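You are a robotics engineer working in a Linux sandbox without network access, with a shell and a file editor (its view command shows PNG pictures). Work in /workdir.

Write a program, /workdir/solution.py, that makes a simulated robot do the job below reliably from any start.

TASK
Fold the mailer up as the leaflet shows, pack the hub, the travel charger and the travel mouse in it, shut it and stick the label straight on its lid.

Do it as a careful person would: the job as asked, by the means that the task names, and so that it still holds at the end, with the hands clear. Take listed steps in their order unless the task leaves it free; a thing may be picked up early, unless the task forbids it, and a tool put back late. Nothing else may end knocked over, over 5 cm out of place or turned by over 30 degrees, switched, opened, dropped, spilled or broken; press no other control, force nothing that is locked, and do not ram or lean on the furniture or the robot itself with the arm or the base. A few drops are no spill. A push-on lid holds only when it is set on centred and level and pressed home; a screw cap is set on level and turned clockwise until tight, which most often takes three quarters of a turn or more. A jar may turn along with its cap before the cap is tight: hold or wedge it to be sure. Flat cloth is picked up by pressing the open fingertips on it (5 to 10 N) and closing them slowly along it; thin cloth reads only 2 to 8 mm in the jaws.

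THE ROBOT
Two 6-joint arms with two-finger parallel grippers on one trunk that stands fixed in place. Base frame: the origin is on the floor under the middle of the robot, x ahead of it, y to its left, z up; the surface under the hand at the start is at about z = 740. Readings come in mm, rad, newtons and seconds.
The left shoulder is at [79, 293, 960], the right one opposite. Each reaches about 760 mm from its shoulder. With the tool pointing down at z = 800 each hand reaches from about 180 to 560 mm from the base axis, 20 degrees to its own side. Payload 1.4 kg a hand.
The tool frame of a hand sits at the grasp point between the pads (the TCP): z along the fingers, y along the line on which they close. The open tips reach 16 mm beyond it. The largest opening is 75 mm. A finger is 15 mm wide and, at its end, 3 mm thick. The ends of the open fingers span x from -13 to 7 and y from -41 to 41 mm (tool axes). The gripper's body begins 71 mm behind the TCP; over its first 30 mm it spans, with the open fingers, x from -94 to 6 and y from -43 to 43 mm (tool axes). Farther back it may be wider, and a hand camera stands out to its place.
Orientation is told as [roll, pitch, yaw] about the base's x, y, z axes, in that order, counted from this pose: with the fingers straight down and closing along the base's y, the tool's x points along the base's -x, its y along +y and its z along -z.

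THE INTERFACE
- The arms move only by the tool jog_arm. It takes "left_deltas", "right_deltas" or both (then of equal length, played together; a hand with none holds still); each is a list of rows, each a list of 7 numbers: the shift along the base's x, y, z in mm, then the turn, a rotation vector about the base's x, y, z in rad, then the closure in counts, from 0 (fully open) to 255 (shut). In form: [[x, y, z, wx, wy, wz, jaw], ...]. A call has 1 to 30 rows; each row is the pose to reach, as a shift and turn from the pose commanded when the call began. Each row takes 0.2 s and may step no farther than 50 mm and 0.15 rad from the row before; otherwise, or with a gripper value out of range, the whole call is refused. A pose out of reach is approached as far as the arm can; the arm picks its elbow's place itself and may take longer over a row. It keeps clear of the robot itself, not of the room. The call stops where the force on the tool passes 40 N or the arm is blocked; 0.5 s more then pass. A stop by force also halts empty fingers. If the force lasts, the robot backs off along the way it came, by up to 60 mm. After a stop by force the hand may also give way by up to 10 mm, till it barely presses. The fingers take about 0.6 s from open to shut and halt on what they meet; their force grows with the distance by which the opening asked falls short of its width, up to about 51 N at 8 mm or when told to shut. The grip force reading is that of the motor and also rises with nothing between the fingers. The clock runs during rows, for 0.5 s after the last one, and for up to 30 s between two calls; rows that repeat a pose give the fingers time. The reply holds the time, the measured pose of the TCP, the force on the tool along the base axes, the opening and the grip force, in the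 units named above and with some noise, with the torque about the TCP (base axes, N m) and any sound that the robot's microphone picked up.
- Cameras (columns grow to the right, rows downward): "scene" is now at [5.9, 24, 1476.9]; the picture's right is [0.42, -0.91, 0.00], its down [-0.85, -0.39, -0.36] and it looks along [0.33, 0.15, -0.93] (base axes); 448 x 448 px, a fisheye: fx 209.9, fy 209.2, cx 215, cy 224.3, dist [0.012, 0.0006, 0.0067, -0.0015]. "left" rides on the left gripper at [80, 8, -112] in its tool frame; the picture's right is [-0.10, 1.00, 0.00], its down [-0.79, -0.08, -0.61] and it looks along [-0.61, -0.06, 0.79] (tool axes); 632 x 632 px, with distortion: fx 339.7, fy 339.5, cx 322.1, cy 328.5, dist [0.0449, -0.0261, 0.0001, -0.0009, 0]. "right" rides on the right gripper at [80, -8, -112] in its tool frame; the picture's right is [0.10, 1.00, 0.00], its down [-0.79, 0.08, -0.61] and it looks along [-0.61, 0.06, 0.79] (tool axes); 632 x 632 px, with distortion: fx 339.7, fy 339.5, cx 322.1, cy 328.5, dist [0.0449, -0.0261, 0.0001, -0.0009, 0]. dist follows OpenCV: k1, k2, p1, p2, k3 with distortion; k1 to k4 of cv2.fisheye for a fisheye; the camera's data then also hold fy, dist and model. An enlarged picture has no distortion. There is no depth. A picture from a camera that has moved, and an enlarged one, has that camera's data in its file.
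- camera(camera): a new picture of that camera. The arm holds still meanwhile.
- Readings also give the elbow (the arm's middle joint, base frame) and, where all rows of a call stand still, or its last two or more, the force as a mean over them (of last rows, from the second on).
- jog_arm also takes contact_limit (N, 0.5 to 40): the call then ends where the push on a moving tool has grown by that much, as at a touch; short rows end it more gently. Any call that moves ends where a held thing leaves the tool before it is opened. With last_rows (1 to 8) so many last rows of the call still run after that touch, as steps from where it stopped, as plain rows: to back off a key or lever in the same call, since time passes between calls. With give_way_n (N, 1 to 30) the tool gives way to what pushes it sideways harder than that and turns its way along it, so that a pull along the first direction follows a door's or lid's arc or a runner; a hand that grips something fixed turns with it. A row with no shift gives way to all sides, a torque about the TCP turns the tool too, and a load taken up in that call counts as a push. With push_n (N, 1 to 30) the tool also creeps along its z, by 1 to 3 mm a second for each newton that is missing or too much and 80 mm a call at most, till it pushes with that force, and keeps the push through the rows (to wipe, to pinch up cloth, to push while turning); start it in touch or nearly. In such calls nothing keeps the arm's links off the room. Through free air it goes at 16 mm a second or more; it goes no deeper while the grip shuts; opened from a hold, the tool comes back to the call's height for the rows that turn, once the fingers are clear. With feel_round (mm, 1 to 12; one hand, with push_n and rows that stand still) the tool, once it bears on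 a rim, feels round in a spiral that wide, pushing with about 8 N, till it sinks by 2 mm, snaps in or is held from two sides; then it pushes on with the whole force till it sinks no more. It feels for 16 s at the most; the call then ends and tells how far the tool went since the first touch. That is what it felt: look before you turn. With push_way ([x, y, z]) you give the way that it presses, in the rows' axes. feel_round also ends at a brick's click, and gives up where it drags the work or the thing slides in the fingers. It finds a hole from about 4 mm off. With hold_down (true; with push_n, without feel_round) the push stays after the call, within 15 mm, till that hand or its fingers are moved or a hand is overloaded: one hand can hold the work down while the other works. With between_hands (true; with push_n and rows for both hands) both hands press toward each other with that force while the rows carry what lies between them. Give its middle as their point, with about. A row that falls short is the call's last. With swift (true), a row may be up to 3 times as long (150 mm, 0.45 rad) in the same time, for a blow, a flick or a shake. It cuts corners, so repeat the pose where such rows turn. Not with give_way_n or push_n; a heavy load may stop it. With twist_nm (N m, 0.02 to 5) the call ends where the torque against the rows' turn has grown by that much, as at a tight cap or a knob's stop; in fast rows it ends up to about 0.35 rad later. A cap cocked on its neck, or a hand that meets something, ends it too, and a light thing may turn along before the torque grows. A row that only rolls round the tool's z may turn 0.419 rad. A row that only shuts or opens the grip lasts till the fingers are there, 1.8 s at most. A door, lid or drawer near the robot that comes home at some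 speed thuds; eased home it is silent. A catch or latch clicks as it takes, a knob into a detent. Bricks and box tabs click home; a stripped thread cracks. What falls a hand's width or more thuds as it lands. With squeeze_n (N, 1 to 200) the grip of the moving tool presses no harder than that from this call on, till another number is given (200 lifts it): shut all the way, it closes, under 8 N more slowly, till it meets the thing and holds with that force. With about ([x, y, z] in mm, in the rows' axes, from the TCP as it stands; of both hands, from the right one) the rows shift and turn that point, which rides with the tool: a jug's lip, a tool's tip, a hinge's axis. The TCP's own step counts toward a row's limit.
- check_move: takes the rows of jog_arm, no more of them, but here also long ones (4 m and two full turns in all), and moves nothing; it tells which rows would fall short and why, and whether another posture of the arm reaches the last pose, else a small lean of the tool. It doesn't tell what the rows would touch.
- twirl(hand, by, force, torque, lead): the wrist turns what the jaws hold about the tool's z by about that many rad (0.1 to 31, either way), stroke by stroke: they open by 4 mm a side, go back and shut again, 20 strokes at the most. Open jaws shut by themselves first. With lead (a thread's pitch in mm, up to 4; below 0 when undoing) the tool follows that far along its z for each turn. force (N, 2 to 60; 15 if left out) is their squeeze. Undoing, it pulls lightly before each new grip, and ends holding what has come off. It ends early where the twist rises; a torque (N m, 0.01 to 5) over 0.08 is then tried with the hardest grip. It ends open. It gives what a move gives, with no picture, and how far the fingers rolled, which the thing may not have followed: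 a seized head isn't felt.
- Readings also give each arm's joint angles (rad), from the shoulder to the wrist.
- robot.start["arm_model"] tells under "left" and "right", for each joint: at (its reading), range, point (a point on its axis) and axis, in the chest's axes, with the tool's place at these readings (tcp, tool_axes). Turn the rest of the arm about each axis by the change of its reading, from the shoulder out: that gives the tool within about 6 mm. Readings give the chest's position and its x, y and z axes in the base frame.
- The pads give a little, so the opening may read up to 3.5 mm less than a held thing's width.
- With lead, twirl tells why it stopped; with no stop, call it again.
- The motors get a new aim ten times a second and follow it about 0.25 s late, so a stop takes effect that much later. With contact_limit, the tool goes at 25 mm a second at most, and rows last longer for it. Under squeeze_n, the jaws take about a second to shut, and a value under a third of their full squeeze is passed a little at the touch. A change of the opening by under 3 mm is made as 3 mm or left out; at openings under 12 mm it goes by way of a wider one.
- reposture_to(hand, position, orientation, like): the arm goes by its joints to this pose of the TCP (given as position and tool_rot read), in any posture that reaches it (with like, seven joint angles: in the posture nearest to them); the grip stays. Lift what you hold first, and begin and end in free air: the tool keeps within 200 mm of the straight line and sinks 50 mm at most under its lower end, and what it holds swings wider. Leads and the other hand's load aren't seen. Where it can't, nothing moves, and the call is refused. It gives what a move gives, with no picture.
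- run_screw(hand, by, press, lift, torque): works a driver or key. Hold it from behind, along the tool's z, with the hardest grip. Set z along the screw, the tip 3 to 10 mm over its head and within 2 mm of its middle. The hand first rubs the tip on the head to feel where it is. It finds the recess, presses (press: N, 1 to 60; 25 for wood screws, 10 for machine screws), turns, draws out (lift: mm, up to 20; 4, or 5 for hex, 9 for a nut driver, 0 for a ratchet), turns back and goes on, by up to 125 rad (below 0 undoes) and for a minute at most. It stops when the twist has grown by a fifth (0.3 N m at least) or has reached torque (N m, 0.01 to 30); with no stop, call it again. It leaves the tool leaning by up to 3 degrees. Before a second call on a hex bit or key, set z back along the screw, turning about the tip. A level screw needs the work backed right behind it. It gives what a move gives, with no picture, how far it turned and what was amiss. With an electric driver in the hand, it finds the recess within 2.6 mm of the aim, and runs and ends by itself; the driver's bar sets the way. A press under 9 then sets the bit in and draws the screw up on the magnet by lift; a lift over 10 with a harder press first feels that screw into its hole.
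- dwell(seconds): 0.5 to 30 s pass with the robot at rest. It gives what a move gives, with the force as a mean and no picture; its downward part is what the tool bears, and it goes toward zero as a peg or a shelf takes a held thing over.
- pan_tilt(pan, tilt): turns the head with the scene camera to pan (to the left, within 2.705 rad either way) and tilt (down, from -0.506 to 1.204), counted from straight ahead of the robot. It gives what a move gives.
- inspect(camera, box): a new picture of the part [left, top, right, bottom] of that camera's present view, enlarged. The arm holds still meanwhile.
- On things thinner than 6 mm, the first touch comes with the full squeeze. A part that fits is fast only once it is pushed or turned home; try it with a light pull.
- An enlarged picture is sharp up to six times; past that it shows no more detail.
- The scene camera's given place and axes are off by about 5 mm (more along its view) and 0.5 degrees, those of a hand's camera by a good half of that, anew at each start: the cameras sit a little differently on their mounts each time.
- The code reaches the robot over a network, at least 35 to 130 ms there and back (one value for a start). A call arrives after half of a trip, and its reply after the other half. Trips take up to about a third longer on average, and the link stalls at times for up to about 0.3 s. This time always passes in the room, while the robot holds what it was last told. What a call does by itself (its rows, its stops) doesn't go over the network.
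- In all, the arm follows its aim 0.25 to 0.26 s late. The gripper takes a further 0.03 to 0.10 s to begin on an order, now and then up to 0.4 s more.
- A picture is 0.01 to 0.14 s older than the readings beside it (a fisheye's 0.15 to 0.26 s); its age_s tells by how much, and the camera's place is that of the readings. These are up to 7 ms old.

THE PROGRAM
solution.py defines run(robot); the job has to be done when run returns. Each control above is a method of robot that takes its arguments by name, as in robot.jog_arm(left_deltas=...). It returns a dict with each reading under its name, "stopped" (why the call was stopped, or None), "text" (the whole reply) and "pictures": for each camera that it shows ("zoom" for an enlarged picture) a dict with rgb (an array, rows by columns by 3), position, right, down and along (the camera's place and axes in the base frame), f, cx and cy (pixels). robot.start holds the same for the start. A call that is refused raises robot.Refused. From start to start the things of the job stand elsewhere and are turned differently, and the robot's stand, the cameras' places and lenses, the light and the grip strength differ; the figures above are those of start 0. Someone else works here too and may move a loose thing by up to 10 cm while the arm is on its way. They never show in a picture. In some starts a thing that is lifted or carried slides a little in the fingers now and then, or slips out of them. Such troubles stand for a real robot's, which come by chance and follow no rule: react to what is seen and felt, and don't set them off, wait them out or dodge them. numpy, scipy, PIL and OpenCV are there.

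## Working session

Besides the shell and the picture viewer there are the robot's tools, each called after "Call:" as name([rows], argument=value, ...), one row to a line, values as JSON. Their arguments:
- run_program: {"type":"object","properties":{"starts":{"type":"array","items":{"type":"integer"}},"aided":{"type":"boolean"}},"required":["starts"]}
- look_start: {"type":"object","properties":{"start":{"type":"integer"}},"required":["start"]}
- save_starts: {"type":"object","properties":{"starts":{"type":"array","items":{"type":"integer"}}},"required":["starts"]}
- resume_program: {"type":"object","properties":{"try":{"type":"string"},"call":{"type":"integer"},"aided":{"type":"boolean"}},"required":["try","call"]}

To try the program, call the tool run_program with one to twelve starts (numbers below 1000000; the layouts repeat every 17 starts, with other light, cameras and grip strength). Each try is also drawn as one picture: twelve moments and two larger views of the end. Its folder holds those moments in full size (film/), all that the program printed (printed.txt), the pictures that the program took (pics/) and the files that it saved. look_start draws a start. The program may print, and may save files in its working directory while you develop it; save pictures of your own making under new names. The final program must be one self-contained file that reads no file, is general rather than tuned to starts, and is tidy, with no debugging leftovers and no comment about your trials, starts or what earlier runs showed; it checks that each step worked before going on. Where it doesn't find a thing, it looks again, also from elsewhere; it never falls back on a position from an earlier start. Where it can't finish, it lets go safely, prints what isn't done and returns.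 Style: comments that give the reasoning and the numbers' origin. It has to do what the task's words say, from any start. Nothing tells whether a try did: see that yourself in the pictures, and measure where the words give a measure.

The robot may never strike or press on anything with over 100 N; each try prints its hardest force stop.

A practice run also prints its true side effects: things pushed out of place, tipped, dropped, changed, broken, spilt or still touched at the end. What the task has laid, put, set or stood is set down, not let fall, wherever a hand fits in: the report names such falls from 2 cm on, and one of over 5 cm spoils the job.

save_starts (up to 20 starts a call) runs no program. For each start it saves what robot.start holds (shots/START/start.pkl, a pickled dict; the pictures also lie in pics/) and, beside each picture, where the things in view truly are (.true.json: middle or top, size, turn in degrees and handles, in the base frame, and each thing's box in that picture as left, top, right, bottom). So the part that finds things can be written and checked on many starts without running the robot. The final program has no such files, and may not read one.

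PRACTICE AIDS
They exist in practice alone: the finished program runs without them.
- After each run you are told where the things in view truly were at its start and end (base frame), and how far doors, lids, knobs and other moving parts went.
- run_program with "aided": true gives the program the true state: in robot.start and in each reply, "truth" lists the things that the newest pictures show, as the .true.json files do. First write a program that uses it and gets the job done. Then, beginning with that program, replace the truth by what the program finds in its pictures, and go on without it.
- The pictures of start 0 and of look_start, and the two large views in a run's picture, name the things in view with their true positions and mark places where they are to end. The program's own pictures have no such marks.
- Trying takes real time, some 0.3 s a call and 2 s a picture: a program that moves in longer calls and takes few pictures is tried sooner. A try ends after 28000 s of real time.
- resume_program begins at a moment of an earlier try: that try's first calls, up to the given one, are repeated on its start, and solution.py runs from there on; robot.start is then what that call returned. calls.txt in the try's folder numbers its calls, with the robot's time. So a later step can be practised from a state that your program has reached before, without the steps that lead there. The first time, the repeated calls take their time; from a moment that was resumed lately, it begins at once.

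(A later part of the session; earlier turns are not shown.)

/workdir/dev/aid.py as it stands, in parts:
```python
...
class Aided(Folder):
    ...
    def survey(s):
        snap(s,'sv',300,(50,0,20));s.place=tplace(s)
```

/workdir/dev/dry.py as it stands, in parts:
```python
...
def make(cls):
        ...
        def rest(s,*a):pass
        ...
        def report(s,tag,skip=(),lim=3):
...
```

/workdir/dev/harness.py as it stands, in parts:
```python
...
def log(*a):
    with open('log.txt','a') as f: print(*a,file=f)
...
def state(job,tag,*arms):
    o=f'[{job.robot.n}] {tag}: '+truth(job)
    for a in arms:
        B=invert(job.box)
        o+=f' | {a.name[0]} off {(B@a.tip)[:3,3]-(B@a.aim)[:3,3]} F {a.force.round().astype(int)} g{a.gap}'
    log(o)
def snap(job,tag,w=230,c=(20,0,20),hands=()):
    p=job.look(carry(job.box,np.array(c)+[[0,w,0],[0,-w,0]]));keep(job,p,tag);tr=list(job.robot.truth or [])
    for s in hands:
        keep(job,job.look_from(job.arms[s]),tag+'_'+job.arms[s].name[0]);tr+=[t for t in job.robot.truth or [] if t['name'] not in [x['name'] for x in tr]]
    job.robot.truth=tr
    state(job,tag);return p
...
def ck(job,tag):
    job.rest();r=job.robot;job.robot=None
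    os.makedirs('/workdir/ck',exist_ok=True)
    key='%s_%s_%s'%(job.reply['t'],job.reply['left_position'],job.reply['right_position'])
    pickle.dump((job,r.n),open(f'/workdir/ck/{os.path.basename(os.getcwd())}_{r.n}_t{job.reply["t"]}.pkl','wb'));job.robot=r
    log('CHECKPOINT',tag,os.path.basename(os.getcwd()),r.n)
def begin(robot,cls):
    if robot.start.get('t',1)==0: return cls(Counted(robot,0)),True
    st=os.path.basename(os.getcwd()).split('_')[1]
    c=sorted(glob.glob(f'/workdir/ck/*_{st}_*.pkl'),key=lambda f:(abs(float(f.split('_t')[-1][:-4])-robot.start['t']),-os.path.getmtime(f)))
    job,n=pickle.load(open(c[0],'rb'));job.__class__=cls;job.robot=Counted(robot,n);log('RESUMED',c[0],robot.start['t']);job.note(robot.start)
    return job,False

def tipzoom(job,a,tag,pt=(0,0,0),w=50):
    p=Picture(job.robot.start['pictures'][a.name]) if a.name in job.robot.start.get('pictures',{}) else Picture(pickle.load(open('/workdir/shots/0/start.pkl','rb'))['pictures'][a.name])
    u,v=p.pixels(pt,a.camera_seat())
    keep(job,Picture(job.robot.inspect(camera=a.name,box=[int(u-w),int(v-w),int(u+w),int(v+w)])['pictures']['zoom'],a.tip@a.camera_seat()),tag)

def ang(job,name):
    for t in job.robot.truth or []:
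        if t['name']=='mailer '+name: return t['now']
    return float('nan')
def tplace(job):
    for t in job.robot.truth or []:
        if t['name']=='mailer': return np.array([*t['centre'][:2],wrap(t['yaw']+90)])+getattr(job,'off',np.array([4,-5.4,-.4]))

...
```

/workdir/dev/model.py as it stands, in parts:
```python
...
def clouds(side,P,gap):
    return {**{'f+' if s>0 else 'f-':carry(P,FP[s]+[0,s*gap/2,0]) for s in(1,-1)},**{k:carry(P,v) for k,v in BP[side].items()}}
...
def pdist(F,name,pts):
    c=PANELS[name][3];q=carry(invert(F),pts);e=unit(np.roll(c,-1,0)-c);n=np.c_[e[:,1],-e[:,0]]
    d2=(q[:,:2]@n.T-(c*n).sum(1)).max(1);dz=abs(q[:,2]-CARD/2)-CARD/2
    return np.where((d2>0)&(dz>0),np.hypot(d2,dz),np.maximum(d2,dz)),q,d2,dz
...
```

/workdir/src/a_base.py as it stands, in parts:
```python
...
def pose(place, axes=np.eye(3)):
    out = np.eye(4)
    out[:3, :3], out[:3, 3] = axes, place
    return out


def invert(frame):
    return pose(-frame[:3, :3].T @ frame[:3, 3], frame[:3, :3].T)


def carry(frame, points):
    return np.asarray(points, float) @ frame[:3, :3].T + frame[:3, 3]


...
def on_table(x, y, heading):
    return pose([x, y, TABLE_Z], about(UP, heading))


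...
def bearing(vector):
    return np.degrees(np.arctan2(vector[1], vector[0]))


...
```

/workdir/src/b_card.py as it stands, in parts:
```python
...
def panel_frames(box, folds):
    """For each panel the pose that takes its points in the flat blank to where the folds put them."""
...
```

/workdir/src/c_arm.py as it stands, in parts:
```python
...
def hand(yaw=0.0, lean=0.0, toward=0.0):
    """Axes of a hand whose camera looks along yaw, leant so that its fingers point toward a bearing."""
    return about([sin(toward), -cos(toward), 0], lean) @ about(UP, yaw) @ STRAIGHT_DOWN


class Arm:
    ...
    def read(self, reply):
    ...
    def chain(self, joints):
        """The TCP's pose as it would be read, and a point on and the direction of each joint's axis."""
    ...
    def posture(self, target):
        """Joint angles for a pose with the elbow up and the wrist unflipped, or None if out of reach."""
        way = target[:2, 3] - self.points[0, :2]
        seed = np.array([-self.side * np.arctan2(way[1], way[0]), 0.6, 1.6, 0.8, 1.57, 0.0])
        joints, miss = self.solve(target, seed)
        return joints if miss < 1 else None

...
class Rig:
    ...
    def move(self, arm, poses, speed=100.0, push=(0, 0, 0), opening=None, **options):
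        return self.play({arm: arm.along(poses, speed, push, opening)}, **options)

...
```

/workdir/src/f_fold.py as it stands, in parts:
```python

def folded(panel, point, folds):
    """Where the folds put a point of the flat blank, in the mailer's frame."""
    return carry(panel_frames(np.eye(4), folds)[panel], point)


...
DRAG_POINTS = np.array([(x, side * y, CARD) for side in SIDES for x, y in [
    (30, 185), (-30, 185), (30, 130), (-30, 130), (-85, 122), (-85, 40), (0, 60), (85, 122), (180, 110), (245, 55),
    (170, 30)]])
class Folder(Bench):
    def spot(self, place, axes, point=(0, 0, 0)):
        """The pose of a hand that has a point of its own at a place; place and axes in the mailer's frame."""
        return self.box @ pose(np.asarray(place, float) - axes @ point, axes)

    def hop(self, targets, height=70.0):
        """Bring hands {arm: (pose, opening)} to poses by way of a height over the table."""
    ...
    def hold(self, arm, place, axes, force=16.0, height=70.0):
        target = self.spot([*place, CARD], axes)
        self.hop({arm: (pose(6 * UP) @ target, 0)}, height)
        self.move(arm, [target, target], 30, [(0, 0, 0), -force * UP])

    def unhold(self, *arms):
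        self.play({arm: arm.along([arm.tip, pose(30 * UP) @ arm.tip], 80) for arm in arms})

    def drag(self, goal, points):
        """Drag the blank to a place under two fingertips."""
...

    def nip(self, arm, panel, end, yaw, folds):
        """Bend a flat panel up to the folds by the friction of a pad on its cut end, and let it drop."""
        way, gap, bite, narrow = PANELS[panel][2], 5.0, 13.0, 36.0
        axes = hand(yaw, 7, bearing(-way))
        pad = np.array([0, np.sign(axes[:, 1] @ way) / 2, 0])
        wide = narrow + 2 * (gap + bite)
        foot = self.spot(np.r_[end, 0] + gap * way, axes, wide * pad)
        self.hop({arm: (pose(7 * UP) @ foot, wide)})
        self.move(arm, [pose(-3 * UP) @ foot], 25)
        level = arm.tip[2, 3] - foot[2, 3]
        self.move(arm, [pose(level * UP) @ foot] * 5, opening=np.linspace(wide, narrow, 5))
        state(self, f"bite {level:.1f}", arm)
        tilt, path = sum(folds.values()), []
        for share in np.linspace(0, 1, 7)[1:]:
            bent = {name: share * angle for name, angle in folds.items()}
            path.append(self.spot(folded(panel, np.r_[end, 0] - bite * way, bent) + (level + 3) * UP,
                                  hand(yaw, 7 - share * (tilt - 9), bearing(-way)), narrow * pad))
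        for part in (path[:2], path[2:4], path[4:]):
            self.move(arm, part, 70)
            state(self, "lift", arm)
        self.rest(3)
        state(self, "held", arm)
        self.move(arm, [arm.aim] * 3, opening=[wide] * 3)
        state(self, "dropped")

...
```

```bash
cd /workdir && cat dev/harness.py dev/aid.py dev/model.py dev/dry.py dev/show.sh dev/lay.py dev/mont.py; ls runs ck
```

```text
"""dev only: loads src/*.py, adds checkpoints + logging"""
import glob,os,pickle,time,sys
for f in sorted(glob.glob('/workdir/src/*.py')): exec(compile(open(f).read(),f,'exec'))
np.set_printoptions(precision=1,suppress=True,linewidth=200)
SH={'front wall':'F','back wall':'B','lid':'lid','tuck flap':'tuck','left front ear':'LFe','right front ear':'RFe','left back ear':'LBe','right back ear':'RBe','left outer wall':'Lo','left wall top':'Lt','left inner wall':'Li','right outer wall':'Ro','right wall top':'Rt','right inner wall':'Ri','left lid wing':'Lw','right lid wing':'Rw'}
def log(*a):
    with open('log.txt','a') as f: print(*a,file=f)
class Counted:
    def __init__(s,r,n): s._r=r;s.n=n;s.Refused=r.Refused;s.start=r.start;s.truth=r.start.get('truth');s.t=r.start.get('t');s.calls=[]
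    def __getattr__(s,k):
        def f(**kw):
            r=getattr(s._r,k)(**kw);s.n+=1;s.truth=r.get('truth',s.truth);s.t=r.get('t',s.t)
            for l in r['text'].split('\n'):
                if 'sound' in l or 'heard' in l or 'stop' in l or 'short' in l: log('   #',s.n,l)
            return r
        return f
def truth(job):
    o=[]
    for t in job.robot.truth or []:
        n=t['name']
        if n=='mailer': o.insert(0,'box %d,%d,%d'%tuple(t['centre'])+f" h{wrap(t['yaw']+90):.0f}"+(f" TILT {t['tilt']}" if t['tilt'] else ''))
        elif 'now' in t and n[7:] in SH and abs(t['now'])>.9: o.append(f"{SH[n[7:]]}={t['now']:.0f}")
    return ' '.join(o[:1]+sorted(o[1:]))
def state(job,tag,*arms):
    o=f'[{job.robot.n}] {tag}: '+truth(job)
    for a in arms:
        B=invert(job.box)
        o+=f' | {a.name[0]} off {(B@a.tip)[:3,3]-(B@a.aim)[:3,3]} F {a.force.round().astype(int)} g{a.gap}'
    log(o)
def snap(job,tag,w=230,c=(20,0,20),hands=()):
    p=job.look(carry(job.box,np.array(c)+[[0,w,0],[0,-w,0]]));keep(job,p,tag);tr=list(job.robot.truth or [])
    for s in hands:
        keep(job,job.look_from(job.arms[s]),tag+'_'+job.arms[s].name[0]);tr+=[t for t in job.robot.truth or [] if t['name'] not in [x['name'] for x in tr]]
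    job.robot.truth=tr
    state(job,tag);return p
def keep(job,p,tag):
    os.makedirs('snaps',exist_ok=True);n=f'snaps/{job.robot.n:04d}_{tag}'
    cv2.imwrite(n+'.png',p.rgb[...,::-1])
    pickle.dump(dict(data={k:v for k,v in p.data.items() if k!='rgb'},frame=p.frame,truth=job.robot.truth,place=job.place,folds=dict(getattr(job,'folds',{})),arms={s:dict(joints=a.joints,slack=a.slack,errors=a.errors,gap=a.gap,goal=a.goal) for s,a in job.arms.items()}),open(n+'.pkl','wb'))
def ck(job,tag):
    job.rest();r=job.robot;job.robot=None
    os.makedirs('/workdir/ck',exist_ok=True)
    key='%s_%s_%s'%(job.reply['t'],job.reply['left_position'],job.reply['right_position'])
    pickle.dump((job,r.n),open(f'/workdir/ck/{os.path.basename(os.getcwd())}_{r.n}_t{job.reply["t"]}.pkl','wb'));job.robot=r
    log('CHECKPOINT',tag,os.path.basename(os.getcwd()),r.n)
def begin(robot,cls):
    if robot.start.get('t',1)==0: return cls(Counted(robot,0)),True
    st=os.path.basename(os.getcwd()).split('_')[1]
    c=sorted(glob.glob(f'/workdir/ck/*_{st}_*.pkl'),key=lambda f:(abs(float(f.split('_t')[-1][:-4])-robot.start['t']),-os.path.getmtime(f)))
    job,n=pickle.load(open(c[0],'rb'));job.__class__=cls;job.robot=Counted(robot,n);log('RESUMED',c[0],robot.start['t']);job.note(robot.start)
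    return job,False

def tipzoom(job,a,tag,pt=(0,0,0),w=50):
    p=Picture(job.robot.start['pictures'][a.name]) if a.name in job.robot.start.get('pictures',{}) else Picture(pickle.load(open('/workdir/shots/0/start.pkl','rb'))['pictures'][a.name])
    u,v=p.pixels(pt,a.camera_seat())
    keep(job,Picture(job.robot.inspect(camera=a.name,box=[int(u-w),int(v-w),int(u+w),int(v+w)])['pictures']['zoom'],a.tip@a.camera_seat()),tag)

def ang(job,name):
    for t in job.robot.truth or []:
        if t['name']=='mailer '+name: return t['now']
    return float('nan')
def tplace(job):
    for t in job.robot.truth or []:
        if t['name']=='mailer': return np.array([*t['centre'][:2],wrap(t['yaw']+90)])+getattr(job,'off',np.array([4,-5.4,-.4]))

def safe(f):
    def run(robot):
        try: f(robot)
        except Exception as e:
            import traceback
            log('EXC',repr(e),[(os.path.basename(x.filename)[:3],x.lineno) for x in traceback.extract_tb(e.__traceback__)][1:])
    return run
from harness import *
class Aided(Folder):
    edge=250.
    def survey(s):
        snap(s,'sv',300,(50,0,20));s.place=tplace(s)
"""design-time geometry: hand shape, clearances, drawings"""
import sys;sys.path.insert(0,'/workdir/dev')
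from harness import *
from scipy.spatial import ConvexHull,cKDTree
import functools
def boxv(x0,x1,y0,y1,z0,z1): return np.array([[x,y,z] for x in(x0,x1) for y in(y0,y1) for z in(z0,z1)],float)
def cyl(c,r,z0,z1): return np.array([[c[0]+r*cos(a),c[1]+r*sin(a),z] for a in range(0,360,30) for z in(z0,z1)])
SECT=[(0,-5,3),(-26,-30,9.5),(-47,-52,19),(-66,-93,24),(-82,-93,24)]
def finger(s):
    return [np.array([[x,s*y,z] for z,x0,t in (a,b) for x in(x0,6) for y in(0,t)],float) for a,b in zip(SECT,SECT[1:])]
def body(side):
    return {'rail':boxv(-82,-3,-43,43,-102,-82),'motor':cyl((-44,0),30,-165,-100),'plug':boxv(-92,-70,-12,12,-135,-108),'cam':boxv(72,102,8*side-12,8*side+12,-154,-124),
            'stalk':np.r_[boxv(-20,-19,-4,4,-135,-125),boxv(75,76,8*side-4,8*side+4,-144,-134)],'j6':cyl((-44,0),34,-235,-165)}
def surf(v,d):
    h=ConvexHull(v);o=[v]
    for t in h.simplices:
        a,b,c=v[t];n=int(max(np.linalg.norm(b-a),np.linalg.norm(c-a),np.linalg.norm(c-b))/d)+1
        i,k=np.mgrid[:n+1,:n+1];m=i+k<=n;o.append(a+np.outer(i[m],b-a)/n+np.outer(k[m],c-a)/n)
    p=np.vstack(o);return p[np.unique((p/(d*.7)).round(),axis=0,return_index=True)[1]]
FP={s:np.vstack([surf(v,d) for v,d in zip(finger(s),(1.5,2.5,3,4))]) for s in(1,-1)}
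BP={s:{k:surf(v,5) for k,v in body(s).items()} for s in(1,-1)}
def pieces(side,P,gap):
    return [carry(P,v+[0,s*gap/2,0]) for s in(1,-1) for v in finger(s)]+[carry(P,v) for v in body(side).values()]
def clouds(side,P,gap):
    return {**{'f+' if s>0 else 'f-':carry(P,FP[s]+[0,s*gap/2,0]) for s in(1,-1)},**{k:carry(P,v) for k,v in BP[side].items()}}
def pname(n): return n if isinstance(n,str) else ('L' if n[1]>0 else 'R')+n[0].replace('front ','F').replace('back ','B')
def pdist(F,name,pts):
    c=PANELS[name][3];q=carry(invert(F),pts);e=unit(np.roll(c,-1,0)-c);n=np.c_[e[:,1],-e[:,0]]
    d2=(q[:,:2]@n.T-(c*n).sum(1)).max(1);dz=abs(q[:,2]-CARD/2)-CARD/2
    return np.where((d2>0)&(dz>0),np.hypot(d2,dz),np.maximum(d2,dz)),q,d2,dz
START=pickle.load(open('/workdir/shots/1/start.pkl','rb'));ARMS={s:Arm(START,s) for s in SIDES}
def clear(box,folds,hands,edge=None,lim=6):
    """hands {side:(P,gap)} -> text of near things"""
    fr=panel_frames(box,folds);o=[];C={s:clouds(s,*h) for s,h in hands.items()}
    for s,cl in C.items():
        t='L' if s>0 else 'R';q=ARMS[s].posture(hands[s][0])
        if q is None:o.append(t+':NOREACH')
        else:
            m=np.minimum(q-ARMS[s].low,ARMS[s].high-q)
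            if m.min()<.15:o.append(f'{t}:j{m.argmin()+1} {m.min():.2f}')
        for k,p in cl.items():
            for n,F in fr.items():
                d,qq,d2,dz=pdist(F,n,p)
                if d.min()<lim:
                    i=d.argmin()
                    if d[i]<-1.2: o.append(f'{t}{k}/{pname(n)} CUT{-d2[d<0].min():.0f}')
                    else:o.append(f'{t}{k}/{pname(n)} {d[i]:.0f}')
            d=p[:,2]-TABLE_Z if edge is None else np.maximum(p[:,2]-TABLE_Z,edge-p[:,0])
            if d.min()<lim:o.append(f'{t}{k}/table {d.min():.0f}')
            d=np.maximum(p[:,0]-158,np.maximum(p[:,2]-855,790-p[:,2]))
            if d.min()<20:o.append(f'{t}{k}/PLATE {d.min():.0f}')
    if len(C)==2:
        best=min((cKDTree(a).query(b)[0].min(),k,m) for k,a in C[1].items() for m,b in C[-1].items())
        if best[0]<25:o.append(f'HANDS {best[1]}/{best[2]} {best[0]:.0f}')
    return '; '.join(o)
def prism(F,n):
    c=PANELS[n][3];return carry(F,np.r_[np.c_[c,0*c[:,0]],np.c_[c,0*c[:,0]+CARD]])
def draw(box,folds,hands,az=0,el=30,size=380,span=420,c=(0,0,50),edge=None,text=''):
    """z-buffered orthographic view looking along bearing az, down by el"""
    al=np.array([cos(az)*cos(el),sin(az)*cos(el),-sin(el)]);r=np.array([sin(az),-cos(az),0]);dn=np.cross(al,r)
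    M=np.array([r,dn,al]);c=carry(box,c);k=size/span
    im=np.full((size,size,3),235,np.uint8);zb=np.full((size,size),1e9);ids=np.zeros((size,size),int)
    objs=[(prism(F,n),(90,150,200)) for n,F in panel_frames(box,folds).items()]+[(v,(170,110,90) if s>0 else (100,100,190)) for s,h in hands.items() for v in pieces(s,*h)]
    objs+=[(boxv(edge or 195,900,-600,600,735,740),(200,200,200))]+([(boxv(100,155,-450,450,795,850),(90,90,90))] if edge else [])
    Y,X=np.mgrid[:size,:size];li=unit(-al+.5*r-.7*dn)
    for oi,(v,col) in enumerate(objs):
        h=ConvexHull(v);q=(v-c)@M.T*k+[size/2,size/2,0]
        for t,eq in zip(h.simplices,h.equations):
            n=M@eq[:3]
            if n[2]>-1e-3:continue
            m=np.zeros((size,size),np.uint8);cv2.fillConvexPoly(m,(q[t,:2]*16).round().astype(np.int32),1,shift=4);m=m>0
            z=np.clip(q[t[0],2]-(n[0]*(X[m]-q[t[0],0])+n[1]*(Y[m]-q[t[0],1]))/n[2],q[t,2].min(),q[t,2].max());w=z<zb[m];yy,xx=Y[m][w],X[m][w]
            zb[yy,xx]=z[w];im[yy,xx]=np.array(col)*(.75+.3*max(-.5,eq[:3]@li));ids[yy,xx]=oi+1
    e=(ids!=np.roll(ids,1,0))|(ids!=np.roll(ids,1,1));im[e]=im[e]*.5
    cv2.putText(im,text,(3,13),0,.45,(0,0,0));return im
def sheet(ims,cols,f='/workdir/dev/a.png'):
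    ims=list(ims)+[ims[0]*0]*(-len(ims)%cols);cv2.imwrite(f,np.vstack([np.hstack(ims[i:i+cols]) for i in range(0,len(ims),cols)]))
def loadsnap(f):
    d=pickle.load(open(f[:-4]+'.pkl','rb'));d['data']['rgb']=cv2.imread(f[:-4]+'.png')[...,::-1].copy();d['pic']=Picture(d['data'],d['frame'])
    d['hands']={s:(ARMS[s].tip_at(a['joints']-a['slack'],a['errors']),a['gap']) for s,a in d['arms'].items()};return d
def overlay(d,folds={},box=None):
    p=d['pic'];im=p.rgb[...,::-1].astype('f4');im=(im*200/np.percentile(im,97)).clip(0,255).astype('u1').copy()
    for s,h in d['hands'].items():
        for v in pieces(s,*h): cv2.polylines(im,[cv2.convexHull((p.pixels(v)*16).astype(np.int32))],True,(0,255,255),1,cv2.LINE_AA,4)
    for n,F in panel_frames(on_table(*d['place']) if box is None else box,folds).items():
        c=PANELS[n][3];cv2.polylines(im,[(p.pixels(carry(F,np.c_[c,0*c[:,0]+CARD]))*16).astype(np.int32)],True,(255,0,0),1,cv2.LINE_AA,4)
    return im
"""kinematic dry run of the job code with clearance checks"""
import harness
from model import *
def links(side,q):
    p=ARMS[side].chain(q)[1]
    return np.array([*np.linspace(p[2],p[3],7),(p[3]+p[4])/2,p[4]]),np.array([36]*6+[42,40,42.])
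def arm_gap(qs,gaps):
    C={s:np.vstack([v[::3] for v in clouds(s,ARMS[s].tip_at(qs[s]),gaps[s]).values()]) for s in SIDES};S={s:links(s,qs[s]) for s in SIDES}
    T={s:cKDTree(C[s]) for s in SIDES}
    d=[T[1].query(C[-1])[0].min()]+[(T[-s].query(S[s][0])[0]-S[s][1]).min() for s in SIDES]
    d.append((np.linalg.norm(S[1][0][:,None]-S[-1][0],axis=-1)-S[1][1][:,None]-S[-1][1]).min())
    return min(d)
def make(cls):
    class Dry(cls):
        edge=250.
        def __init__(s,place,folds={}):
            class R: start=START;n=0;truth=[]
            cls.__init__(s,R());s.place=np.array(place,float);s.folds=dict(folds);s.steps=[]
            for a in s.arms.values(): a.joints=a.goal=a.posture(pose([330,a.side*200,900],hand()))
        def play(s,plans,**o):
            for i in range(max(map(len,plans.values()))):
                for a,p in plans.items(): a.goal,a.push,a.opening=p[min(i,len(p)-1)];a.joints=a.goal;a.gap=a.opening
                s.steps.append(({k:a.goal for k,a in s.arms.items()},{k:a.opening for k,a in s.arms.items()},s.box,dict(s.folds)))
            return 'click'
        def settle(s,*a):pass
        def rest(s,*a):pass
        def survey(s,*a,**k):pass
        def deflection(s,*a): return 10.
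        def report(s,tag,skip=(),lim=3):
            m={}
            def put(k,v,i):
                if v<m.get(k,(1e9,))[0]: m[k]=(v,i)
            last={}
            for i,(qs,gaps,box,folds) in enumerate(s.steps):
                put('ARMS',arm_gap(qs,gaps)-40,i);fr=panel_frames(box,folds)
                for k in SIDES:
                    if last.get(k) is qs[k]: continue
                    last[k]=qs[k];t='L' if k>0 else 'R'
                    mm=np.minimum(qs[k]-ARMS[k].low,ARMS[k].high-qs[k]);put(f'{t}j{mm.argmin()+1}',np.degrees(mm.min())-8,i)
                    w=ARMS[k].chain(qs[k])[1];put(t+'reach',515-np.linalg.norm(w[3]-w[1])-20,i)
                    p=np.vstack(list(clouds(k,ARMS[k].tip_at(qs[k]),gaps[k]).values()))
                    put(t+'PLATE',np.maximum(p[:,0]-158,np.maximum(p[:,2]-855,790-p[:,2])).min()-25,i)
                    put(t+'/table',p[:,2].min()-TABLE_Z,i)
                    for n,F in fr.items():
                        if n not in skip and carry(F,np.r_[PANELS[n][3].mean(0),0])[2]>TABLE_Z+3:
                            d,_,d2,_=pdist(F,n,p);put(f'{t}/{pname(n)}',d.min() if d.min()>-1.2 else d2[d<0].min(),i)
            add={'ARMS':40,'PLATE':25,'reach':20}
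            print(tag,f'({len(s.steps)} steps):',' '.join(f"{k}={v+add.get(k.lstrip('LR'),8 if k[1]=='j' else 0):.0f}@{i}" for k,(v,i) in m.items() if v<lim));s.old=s.steps;s.steps=[]
        def pic(s,i,folds=None,**kw):
            qs,gaps,box,f=s.old[i];return draw(box,{**f,**(folds or {})},{k:(ARMS[k].tip_at(qs[k]),gaps[k]) for k in SIDES},text=str(i),**kw)
    return Dry
harness.state=lambda *a:None
harness.snap=lambda *a,**k:None
#!/bin/bash
# show.sh [cols size [glob [run]]]: log + montage of snaps of the newest run
cd /workdir; r=${4:-$(ls -d runs/* | tail -1)}; echo $r; cat $r/log.txt | tr -s ' '; python3 dev/mont.py ${1:-4} ${2:-380} $r/snaps/${3:-*}.png; date
import sys;sys.path.insert(0,'/workdir/dev')
from harness import *
import json
def layout(s):
    T={}
    for k in (s%17,s%17+17):
        for f in glob.glob(f'/workdir/shots/{k}/pics/*.true.json'):
            for t in json.load(open(f))['things']:
                if k==s or t['name'] not in T: T[t['name']]=t
    return T
if __name__=='__main__':
    ims=[]
    for s in range(17):
        T=layout(s);im=np.full((250,400,3),230,np.uint8)
        def px(p): return np.c_[(550-p[:,1])/3,(850-p[:,0])/3].round().astype(np.int32)
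        def rect(c,sz,yaw,col): cv2.fillPoly(im,[px(np.array(rectangle(-sz[0]/2,sz[0]/2,-sz[1]/2,sz[1]/2))@about(UP,yaw)[:2,:2].T+c[:2])],col)
        for x in range(200,800,100): cv2.line(im,(0,(850-x)//3),(400,(850-x)//3),(200,200,200) if x!=400 else (150,150,150))
        for y in range(-600,600,100): cv2.line(im,((550-y)//3,0),((550-y)//3,250),(200,200,200) if y else (150,150,150))
        m=T['mailer'];cv2.fillPoly(im,[px(OUTLINE@about(UP,m['yaw']+90)[:2,:2].T+m['centre'][:2])],(90,150,200))
        l=T['label'];f=np.array(l['centre'][:2])+37*np.array([cos(l['yaw']+90),sin(l['yaw']+90)]);rect(f,(120,118),l['yaw'],(30,30,30))
        for n,c in [('hub',(120,120,120)),('travel mouse',(160,60,20)),('travel charger',(0,200,0)),('label',(255,255,255)),('orange clip caddy',(0,100,255))]:
            if n in T: rect(np.array(T[n]['centre']),T[n]['size'],T[n]['yaw'],c)
        cv2.putText(im,str(s),(3,20),0,.7,(0,0,0));im[0]=0;im[:,0]=0;ims.append(im)
        print(s,f.round(),[n for n in T if not n.startswith('mailer') and n not in('hub','travel mouse','travel charger','label')],T.get('orange clip caddy',{}).get('centre'))
    ims+=[ims[0]*0]*3
    cv2.imwrite('/workdir/dev/a.png',np.vstack([np.hstack(ims[i:i+4]) for i in range(0,20,4)]))
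import sys,glob,cv2,numpy as np
def mont(ims,cols,size,out='/workdir/dev/a.png',gain=None,labels=None):
    L=[]
    for i,im in enumerate(ims):
        im=im.astype('f4'); g=gain or 200/np.percentile(im,97)
        im=255*np.clip(im*g/255,0,1)**0.7
        h,w=im.shape[:2]
        im=cv2.resize(im,(size,int(size*h/w)),interpolation=cv2.INTER_CUBIC if size>w else cv2.INTER_AREA).clip(0,255).astype('u1')
        if labels: cv2.putText(im,labels[i],(3,14),cv2.FONT_HERSHEY_SIMPLEX,.45,(0,255,255),1)
        L.append(im)
    while len(L)%cols: L.append(L[0]*0)
    cv2.imwrite(out,np.vstack([np.hstack(L[i:i+cols]) for i in range(0,len(L),cols)]))
if __name__=='__main__':
    f=sys.argv[3:]
    mont([cv2.imread(x) for x in f],int(sys.argv[1]),int(sys.argv[2]),labels=[x.split('/')[-1][:-4] for x in f])
ck:
008_start1_44_t72.7.pkl
010_start1_61_t89.9.pkl
013_start1_100_t139.2.pkl
014_start1_59_t111.2.pkl
016_start1_77_t134.3.pkl
018_start1_86_t146.1.pkl
021_start1_116_t283.8.pkl
022_start1_115_t240.6.pkl
025_start1_60_t94.3.pkl
025_start1_99_t155.2.pkl
026_start1_102_t150.5.pkl
026_start1_82_t121.7.pkl
027_start1_110_t162.1.pkl
028_start1_122_t173.7.pkl
028_start1_129_t183.6.pkl
028_start1_143_t202.9.pkl
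031_start1_59_t96.5.pkl
031_start1_68_t111.1.pkl

runs:
002_start1
003_start7
004_start7
005_start0
005_start11
006_start24
008_start1
009_start1
010_start1
011_start1
012_start1
013_start1
014_start1
015_start1
016_start1
017_start1
018_start1
019_start1
020_start1
021_start1
022_start1
023_start1
024_start1
025_start1
026_start1
027_start1
028_start1
029_start1
030_start1
031_start1
```

View /workdir/start0/pics/000_scene.png

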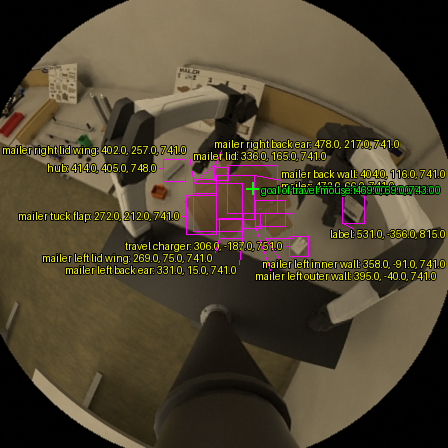

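```bash
cd /workdir && cat > solution.py <<'E'
import sys;sys.path.insert(0,'/workdir/dev')
from aid import *
def trial(j,arm,end,lean,bite,deep,raise_,yaw=90,z=False):
    panel='front';way,gap,narrow=PANELS[panel][2],5.,24.
    axes=hand(yaw,lean,bearing(-way));pad=np.array([0,np.sign(axes[:,1]@way)/2,0]);wide=narrow+2*(gap+bite)
    foot=j.spot(np.r_[end,0]+gap*way,axes,wide*pad)
    j.hop({arm:(pose(7*UP)@foot,wide)},15)
    j.move(arm,[pose(-deep*UP)@foot],25);level=arm.tip[2,3]-foot[2,3]+raise_
    j.move(arm,[pose(level*UP)@foot]*7,opening=np.r_[wide,wide,np.linspace(wide,narrow,5)])
    o=(arm.tip-arm.aim)[:3,3];F=arm.force.copy()
    if z: tipzoom(j,arm,'b',narrow*pad,30)
    j.move(arm,[j.spot(folded(panel,np.r_[end,0]-bite*way,dict(front=14))+(level+3)*UP,hand(yaw,lean-8,bearing(-way)),narrow*pad)],40)
    log(f'lean {lean} bite {bite} deep {deep} r{raise_} lvl {level:.1f} off {o} F{F} ->',ang(j,'front wall'),(arm.tip-arm.aim)[:3,3],tplace(j))
    if z: tipzoom(j,arm,'l',narrow*pad,30)
    j.move(arm,[arm.aim]*2,opening=wide);j.survey() if z else setattr(j,'place',tplace(j))
@safe
def run(robot):
    j,fresh=begin(robot,Aided);L,R=j.arms[LEFT],j.arms[RIGHT];j.survey()
    for i,a in enumerate([(7,13,7,0),(7,13,7,1.5),(3,13,7,0),(7,18,7,0),(3,18,7,1),(0,18,7,0),(11,16,7,0),(7,9,7,0),(3,9,7,0)]):
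        trial(j,R,(-113.4,-55),*a,z=i in(0,2))
E
```

```text
(no output)
```

Call:
resume_program(try="031_start1", call=59, aided=true)

```text
start 1: the program ran to its end; ended at 173 s after 59 calls; force stops 0; side effects: kit box is still touched; picture: runs/032_start1/film.png
truly, at the start (base frame, mm): mailer middle [419.0, 37.0, 741.0], turned -91.0 degrees; hub middle [558.0, 265.0, 748.0], turned -106.0 degrees; mailer inside top [423.0, 37.0, 743.0], turned -91.0 degrees; travel charger middle [346.0, -248.0, 751.0], turned -26.0 degrees; travel mouse middle [473.0, 427.0, 752.0], turned -119.0 degrees; label middle [657.0, -173.0, 815.0], turned -52.0 degrees; mailer right front ear middle [333.0, -86.0, 741.0], turned to -0.0 degrees (shut 90.0, open 0.0); mailer right wall top middle [416.0, -127.0, 741.0], turned to 0.0 degrees (shut 90.0, open 0.0); mailer right outer wall middle [417.0, -95.0, 741.0], turned to -0.0 degrees (shut 90.0, open 0.0); mailer right inner wall middle [416.0, -158.0, 741.0], turned to 0.0 degrees (shut 90.0, open 0.0); mailer left front ear middle [337.0, 163.0, 741.0], turned to -0.0 degrees (shut 90.0, open 0.0); mailer front wall middle [334.0, 39.0, 741.0], turned to 0.0 degrees (shut 90.0, open 0.0); mailer left outer wall middle [421.0, 169.0, 741.0], turned to -0.0 degrees (shut 90.0, open 0.0); mailer left wall top middle [421.0, 201.0, 741.0], turned to 0.0 degrees (shut 90.0, open 0.0); mailer left inner wall middle [421.0, 232.0, 741.0], turned to 0.0 degrees (shut 90.0, open 0.0); mailer right back ear middle [500.0, -89.0, 741.0], turned to 0.0 degrees (shut 90.0, open 0.0)
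truly, at the end (base frame, mm): mailer middle [410.0, 35.0, 741.0], turned -78.0 degrees; hub middle [558.0, 265.0, 748.0], turned -106.0 degrees; mailer inside top [414.0, 36.0, 743.0], turned -78.0 degrees; travel mouse middle [473.0, 427.0, 752.0], turned -119.0 degrees; label middle [657.0, -173.0, 815.0], turned -52.0 degrees; mailer left outer wall middle [383.0, 164.0, 742.0], turned to 0.2 degrees (shut 90.0, open 0.0); mailer front wall middle [327.0, 18.0, 741.0], turned to 0.0 degrees (shut 90.0, open 0.0); mailer right front ear middle [353.0, -104.0, 742.0], turned to 0.1 degrees (shut 90.0, open 0.0); mailer left back ear middle [466.0, 174.0, 742.0], turned to 0.1 degrees (shut 90.0, open 0.0); mailer left wall top middle [376.0, 196.0, 742.0], turned to -0.1 degrees (shut 90.0, open 0.0); mailer back wall middle [493.0, 53.0, 742.0], turned to 0.0 degrees (shut 90.0, open 0.0); mailer left front ear middle [302.0, 140.0, 742.0], turned to 0.1 degrees (shut 90.0, open 0.0); mailer left inner wall middle [370.0, 226.0, 742.0], turned to 0.1 degrees (shut 90.0, open 0.0); mailer right outer wall middle [437.0, -94.0, 742.0], turned to 0.1 degrees (shut 90.0, open 0.0); mailer right wall top middle [443.0, -125.0, 742.0], turned to -0.0 degrees (shut 90.0, open 0.0); mailer left lid wing middle [552.0, 180.0, 742.0], turned to 0.0 degrees (shut 90.0, open 0.0)
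truly, parts that move: mailer right front ear turns from 90 (shut) to 0 (open) degrees: -0 at the start, -0 to 0.1 on the way, 0.1 at the end; mailer right wall top turns from 90 (shut) to 0 (open) degrees: 0 at the start, -0.1 to 0 on the way, -0 at the end; mailer right outer wall turns from 90 (shut) to 0 (open) degrees: -0 at the start, -0 to 0.3 on the way, 0.1 at the end; mailer right inner wall turns from 90 (shut) to 0 (open) degrees: 0 at the start, 0 to 0.1 on the way, 0.1 at the end; mailer left front ear turns from 90 (shut) to 0 (open) degrees: -0 at the start, -0 to 0.1 on the way, 0.1 at the end; mailer front wall turns from 90 (shut) to 0 (open) degrees: 0 at the start, 0 to 1.2 on the way, 0 at the end; mailer left outer wall turns from 90 (shut) to 0 (open) degrees: -0 at the start, -0 to 0.3 on the way, 0.2 at the end; mailer left wall top turns from 90 (shut) to 0 (open) degrees: 0 at the start, -0.1 to 0 on the way, -0.1 at the end
```

```bash
cd /workdir && dev/show.sh 4 380 '*_[bl]'
```

```text
runs/032_start1
RESUMED /workdir/ck/031_start1_59_t96.5.pkl 96.5
[60] sv: box 389,37,741 h1
lean 7 bite 13 deep 7 r0 lvl -2.7 off [-7. -3.6 -1. ] F[-1.7 -0.5 2.1] -> 1.2 [1. 0.6 0.1] [395. 30.6 1.6]
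[68] sv: box 391,36,741 h2 F=1
lean 7 bite 13 deep 7 r1.5 lvl -1.1 off [-6.2 -4.4 -1.1] F[-0.8 0.1 0.3] -> 0.9 [0.8 0.6 0.9] [398. 30.6 2.6]
lean 3 bite 13 deep 7 r0 lvl -2.9 off [-6.1 -3.2 1.2] F[-1.3 0.6 5.5] -> 0.0 [ 0.3 -0. -0.8] [400. 30.6 3.6]
[83] sv: box 396,36,741 h4
lean 7 bite 18 deep 7 r0 lvl -2.5 off [-8.7 -5.4 -1.8] F[-1.6 -0.6 1.4] -> 1.2 [0. 1.4 0.3] [404. 29.6 5.6]
lean 3 bite 18 deep 7 r1 lvl -1.9 off [-9.4 -4.6 0.3] F[-1.8 -0.2 2.7] -> 0.0 [0.8 0.4 1.1] [408. 29.6 7.6]
lean 0 bite 18 deep 7 r0 lvl -0.5 off [ 1.4 -0.2 1. ] F[-1.1 0.2 4.5] -> 0.0 [1.5 1.8 0.2] [408. 29.6 8.6]
lean 11 bite 16 deep 7 r0 lvl -2.2 off [-3.5 -1.8 -0.3] F[-0.1 0.4 -0.1] -> 0.0 [-0.1 0.7 2.1] [411. 29.6 10.6]
lean 7 bite 9 deep 7 r0 lvl -2.5 off [-4.1 -4.3 -0.5] F[-1. -0.5 1.8] -> 0.7 [-0.4 -0.4 0.8] [412. 29.6 10.6]
lean 3 bite 9 deep 7 r0 lvl -2.8 off [-3.7 -3.3 1.6] F[-0.6 0.6 3.9] -> 0.0 [-0.7 0.7 0.1] [414. 29.6 11.6]
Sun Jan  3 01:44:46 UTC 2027
```

View /workdir/dev/a.png

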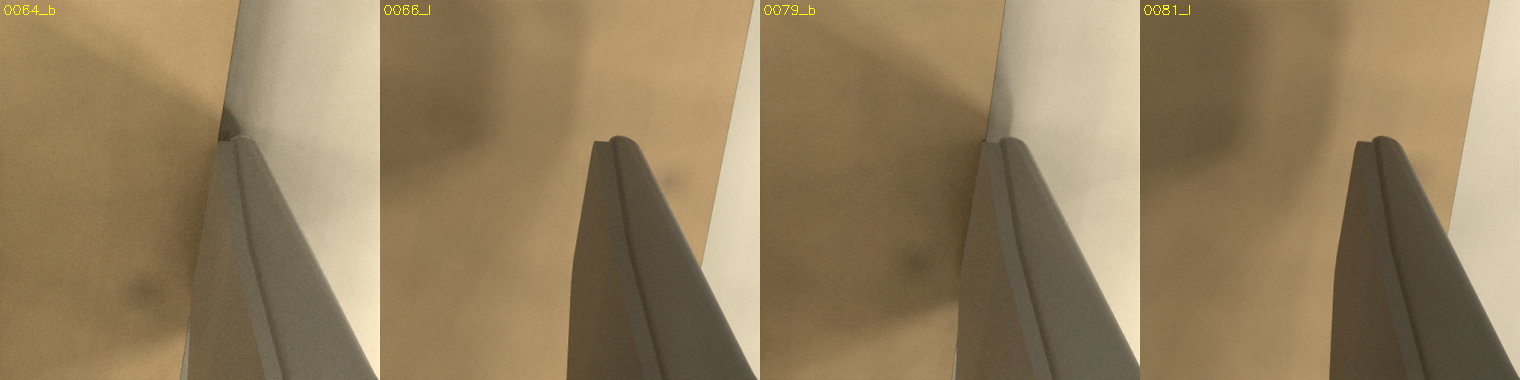

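```bash
cd /workdir
cat > dev/opt.py <<'E'
"""search a hand pose with most clearance from a list of states"""
from dry import *
CL={s:{g:np.vstack([v[::4] for v in clouds(s,np.eye(4),g).values()]) for g in (0,30,75)} for s in SIDES}
def card_gap(side,P,g,frs,skip=(),zmin=12):
    p=carry(P,CL[side][g]);far=np.linalg.norm(p-P[:3,3],axis=1)>25+g/2;p=p[far];d=p[:,2].min()-TABLE_Z+10
    for fr in frs:
        for n,F in fr.items():
            if n not in skip and carry(F,np.r_[PANELS[n][3].mean(0),0])[2]>TABLE_Z+3: d=min(d,pdist(F,n,p)[0].min())
    return d
def arm_ok(side,P,g=0):
    q=ARMS[side].posture(P)
    if q is None: return None,-99
    w=ARMS[side].chain(q)[1];p=carry(P,CL[side][g])
    return q,min(np.degrees(np.minimum(q-ARMS[side].low,ARMS[side].high-q).min())*2,527-np.linalg.norm(w[3]-w[1]),np.maximum(p[:,0]-158,np.maximum(p[:,2]-855,790-p[:,2])).min())
E
cat > dev/t9.py <<'E'
from opt import *
box=on_table(355,0,0)
for top in (70,85):
  frs=[panel_frames(box,{})]*0
  for th in (top-25,top-12,top):
    f=dict(back=th,front=82);B=box@invert(panel_frames(np.eye(4),f)['back']);frs.append(panel_frames(B,f))
  res=[]
  for yaw in range(-150,91,30):
    for lean in (0,20,35,50,62):
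      for tw in (-90,-110,-130,-150,180):
        P=box@pose([95,35,CARD],hand(yaw,lean,tw));q,m=arm_ok(1,P)
        if m>10: res.append((round(card_gap(1,P,0,frs)),round(m),yaw,lean,tw))
  print(top,sorted(res)[::-1][:8])
E
cd dev && time python3 t9.py
```

```text
70 [(26, 58, -60, 35, -110), (26, 20, -90, 35, -130), (22, 11, 90, 20, -150), (21, 12, 90, 20, -130), (20, 55, -60, 50, -110), (17, 23, 60, 20, -150), (17, 21, -60, 20, -130), (15, 73, -90, 50, -110)]
85 [(15, 27, 90, 35, -130), (13, 55, -60, 50, -110), (13, 28, 60, 35, -130), (13, 23, 60, 20, -150), (9, 21, 90, 35, -110), (7, 58, -60, 35, -110), (6, 53, 60, 20, -130), (3, 45, -60, 62, -110)]
real	0m5.318s
user	0m5.369s
sys	0m0.068s
```

```bash
cd /workdir && python3 - <<'E'
s=open('src/f_fold.py').read()
s=s.replace('''def folded(panel, point, folds):
    """Where the folds put a point of the flat blank, in the mailer's frame."""
    return carry(panel_frames(np.eye(4), folds)[panel], point)
''','''def folded(panel, point, folds, flat="floor"):
    """Where the folds put a point of the flat blank while one panel stays on the table."""
    frames = panel_frames(np.eye(4), folds)
    return carry(invert(frames[flat]) @ frames[panel], point)
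''')
s=s[:s.index('    def nip(')]+'''    def pad_path(self, arm, way, yaw, steps):
        """Poses and openings for steps (place, lean, opening) of the fingertip that is outermost along a way."""
        pad = np.array([0, np.sign(hand(yaw)[:, 1] @ way) / 2, 0])
        return ([self.spot(place, hand(yaw, lean, bearing(-way)), opening * pad) for place, lean, opening in steps],
                [step[2] for step in steps])

    def lead(self, arm, way, yaw, steps, speed=70.0, push=(0, 0, 0)):
        poses, openings = self.pad_path(arm, way, yaw, steps)
        return self.move(arm, poses, speed, np.asarray(push, float) @ self.box[:3, :3].T, openings)

    def nip(self, arm, panel, end, yaw, folds, flat="floor"):
        """Bend a flat panel up to the folds by the friction of a pad on its cut end, and let it drop."""
        way, gap, bite, narrow = PANELS[panel][2], 5.0, 13.0, 30.0
        wide, end = narrow + 2 * (gap + bite), np.r_[end, 0]
        (above,), _ = self.pad_path(arm, way, yaw, [(end + gap * way + 7 * UP, 7, wide)])
        self.hop({arm: (above, wide)})
        self.lead(arm, way, yaw, [(end + gap * way - 7 * UP, 7, wide)], 25)
        level = arm.tip[2, 3] - arm.aim[2, 3] - 7
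        self.lead(arm, way, yaw, [(end + reach * way + level * UP, 7, wide - 2 * (gap - reach))
                                  for reach in np.r_[gap, np.linspace(gap, -bite, 5)]])
        state(self, f"bite {level:.1f}", arm)
        tilt = sum(folds.values())
        steps = [(folded(panel, end - bite * way, {name: share * angle for name, angle in folds.items()}, flat)
                  + (level + 3) * UP, 7 - share * (tilt - 9), narrow) for share in np.linspace(0, 1, 7)[1:]]
        for part in (steps[:2], steps[2:4], steps[4:]):
            self.lead(arm, way, yaw, part)
            state(self, "lift", arm)
        self.rest(3)
        self.move(arm, [arm.aim] * 3, opening=[wide] * 3)
        state(self, "dropped")

    def crease_front(self):
        arm, out, y = self.arms[RIGHT], PANELS["front"][2], -40

        def at(reach, back, front, depth=0.0):
            return folded("front", [-FLOOR_X - reach, y, depth], {"back": back, "front": front}, "back")
        down = hand(0, 22, 0)[:, 2]
        self.lead(arm, out, 90, [(at(WALL + 12, 0, 0) + 50 * UP, 10, 70), (at(WALL + 4, 0, 0) + 2 * UP, 22, 70)], 120)
        state(self, "under", arm)
        self.lead(arm, out, 90, [(at(WALL, back, 0) + depth * down, 22, opening) for back, depth, opening in
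                                 [(6, 15, 60), (20, 15, 50), (35, 16, 40), (50, 20, 30), (66, 26, 20)]], 90)
        snap(self, "up")
        self.lead(arm, out, 90, [(at(31, 66, 0, CARD / 2), 24, 0)] * 3)
        self.lead(arm, out, 90, [(at(31, back, tilt - back, CARD / 2), 90 - tilt, 0) for back, tilt in
                                 [(50, 70), (33, 77), (16, 86), (0, 98)]], 60, np.outer([1, 2, 3, 4], -1.5 * UP))
        state(self, "down", arm)
        snap(self, "down")
        self.lead(arm, out, 90, [(at(reach, 0, front), lean, 22) for reach, front, lean in
                                 [(36, 105, -5), (42, 118, 0), (42, 130, 0), (42, 142, 0)]], 40,
                  [(3, 0, -4), (3, 0, -4), (3, 0, -5), (3, 0, -6)])
        self.rest(7)
        state(self, "over", arm)
        snap(self, "over")
        self.lead(arm, out, 90, [(at(42, 5, 110), 5, 40), (at(35, 10, 60), 18, 75), (at(12, 0, 0) + 4 * UP, 20, 75)])
        snap(self, "free")

    def crease_back(self):
        arm, out, y = self.arms[RIGHT], PANELS["front"][2], -40

        def step(back, depth, lean, opening):
            return folded("floor", [-FLOOR_X, y, 0], {"back": back}, "back") + depth * hand(0, min(lean, 90 - back), 0)[:, 2], lean, opening

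        def push(back, radial, across):
            return [radial * cos(back) + across * sin(back), 0, across * cos(back) - radial * sin(back)]
        self.lead(arm, out, 90, [step(back, 14, 20, 75) for back in (10, 25, 40, 55, 70)], 90)
        snap(self, "c70")
        self.lead(arm, out, 90, [step(85, 9, 28, 75)] + [step(85, 9, 28, opening) for opening in (60, 45, 35, 26)], 70, push(85, 0, 2))
        snap(self, "c85")
        self.lead(arm, out, 90, [step(85, 24, 20, 26)], 40, push(85, 9, 2))
        state(self, "pressed", arm)
        snap(self, "pressed")
        left = self.arms[LEFT]
        self.move(left, [left.tip, self.spot([150, 200, 90], hand(-60, 30, -90))], 120)
        state(self, "alone", arm)
        angles = (100, 115, 130, 142)
        self.lead(arm, out, 90, [step(back, 24, 62 - back / 2, 26) for back in angles], 50, [push(back, 9, 3) for back in angles])
        self.rest(7)
        state(self, "over", arm)
        snap(self, "over")
        angles = (125, 110, 95, 80, 72)
        self.lead(arm, out, 90, [step(back, 24, min(62 - back / 2, 20), 26) for back in angles], 60, [push(back, 5, 0) for back in angles])
        snap(self, "c72")
        self.lead(arm, out, 90, [step(72, 14, 18, 75)] * 3 + [step(back, 14, 18, 14 - 57 * cos(back + 100)) for back in (58, 44, 30, 18, 9)], 70)
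        snap(self, "upright")
'''
open('src/f_fold.py','w').write(s)
E
cat > solution.py <<'E'
import sys;sys.path.insert(0,'/workdir/dev')
from aid import *
@safe
def run(robot):
    j,fresh=begin(robot,Aided);L,R=j.arms[LEFT],j.arms[RIGHT]
    j.unhold(L);j.drag(np.array([338,-5,0.]),DRAG_POINTS)
    j.hop({R:(j.spot([-100,-120,90],hand(90,0,0)),30)});j.survey()
    j.hold(L,(95,30),hand(-60,45,-110),22);j.survey();ck(j,'held')
    j.nip(R,'front',(-113.4,-40),90,dict(back=34,front=4),'back');ck(j,'nipped')
    if ang(j,'back wall')>4:
        j.crease_front();ck(j,'front');j.crease_back();ck(j,'back')
E
cat > dev/t9.py <<'E'
from dry import *
D=make(Folder);j=D((355,0,0));L,R=j.arms[1],j.arms[-1]
j.hold(L,(95,30),hand(-60,45,-110),22);j.nip(R,'front',(-113.4,-40),90,dict(back=34,front=4),'back');j.report('nip')
j.crease_front();j.report('front');j.crease_back();j.report('back')
E
cd dev; python3 t9.py
```

```text
nip (56 steps): L/table=-2@11 R/table=-7@34
front (56 steps): L/table=-2@0 RPLATE=27@6 R/table=1@6Traceback (most recent call last):
  File "/workdir/dev/t9.py", line 4, in <module>
    j.crease_front();j.report('front');j.crease_back();j.report('back')
                                       ~~~~~~~~~~~~~^^
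  File "/workdir/src/f_fold.py", line 141, in crease_back
    self.lead(arm, out, 90, [step(back, 24, 62 - back / 2, 26) for back in angles], 50, [push(back, 9, 3) for back in angles])
    ~~~~~~~~~^^^^^^^^^^^^^^^^^^^^^^^^^^^^^^^^^^^^^^^^^^^^^^^^^^^^^^^^^^^^^^^^^^^^^^^^^^^^^^^^^^^^^^^^^^^^^^^^^^^^^^^^^^^^^^^^^
  File "/workdir/src/f_fold.py", line 74, in lead
    return self.move(arm, poses, speed, np.asarray(push, float) @ self.box[:3, :3].T, openings)
           ~~~~~~~~~^^^^^^^^^^^^^^^^^^^^^^^^^^^^^^^^^^^^^^^^^^^^^^^^^^^^^^^^^^^^^^^^^^^^^^^^^^^
  File "/workdir/src/c_arm.py", line 209, in move
    return self.play({arm: arm.along(poses, speed, push, opening)}, **options)
                           ~~~~~~~~~^^^^^^^^^^^^^^^^^^^^^^^^^^^^^
  File "/workdir/src/c_arm.py", line 138, in along
    raise Stuck(f"the {self.name} hand can't reach {np.round(now[0][:3, 3])}")
harness.Stuck: the right hand can't reach [494. -40. 795.]
```

```bash
cd /workdir && python3 - <<'E'
s=open('src/f_fold.py').read()
s=s.replace('''[step(back, 24, 62 - back / 2, 26) for back in angles], 50, [push(back, 9, 3) for back in angles])''','''[step(back, 22, 8, 24) for back in angles], 50, -9 * UP)''')
s=s.replace('''[step(back, 24, min(62 - back / 2, 20), 26) for back in angles], 60, [push(back, 5, 0) for back in angles])''','''[step(back, 22, max(95 - back, 8), 26) for back in angles], 60, -4 * UP)''')
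open('src/f_fold.py','w').write(s)
E
sed -i 's/338,-5,0\./338,-50,0./' solution.py; sed -i 's/355,0,0/350,-40,0/' dev/t9.py; cd dev; python3 t9.py
```

```text
nip (56 steps): L/table=-2@11 R/table=-7@34
front (56 steps): L/table=-2@0 RPLATE=22@6 R/table=1@6
back (80 steps): L/table=-2@0
```

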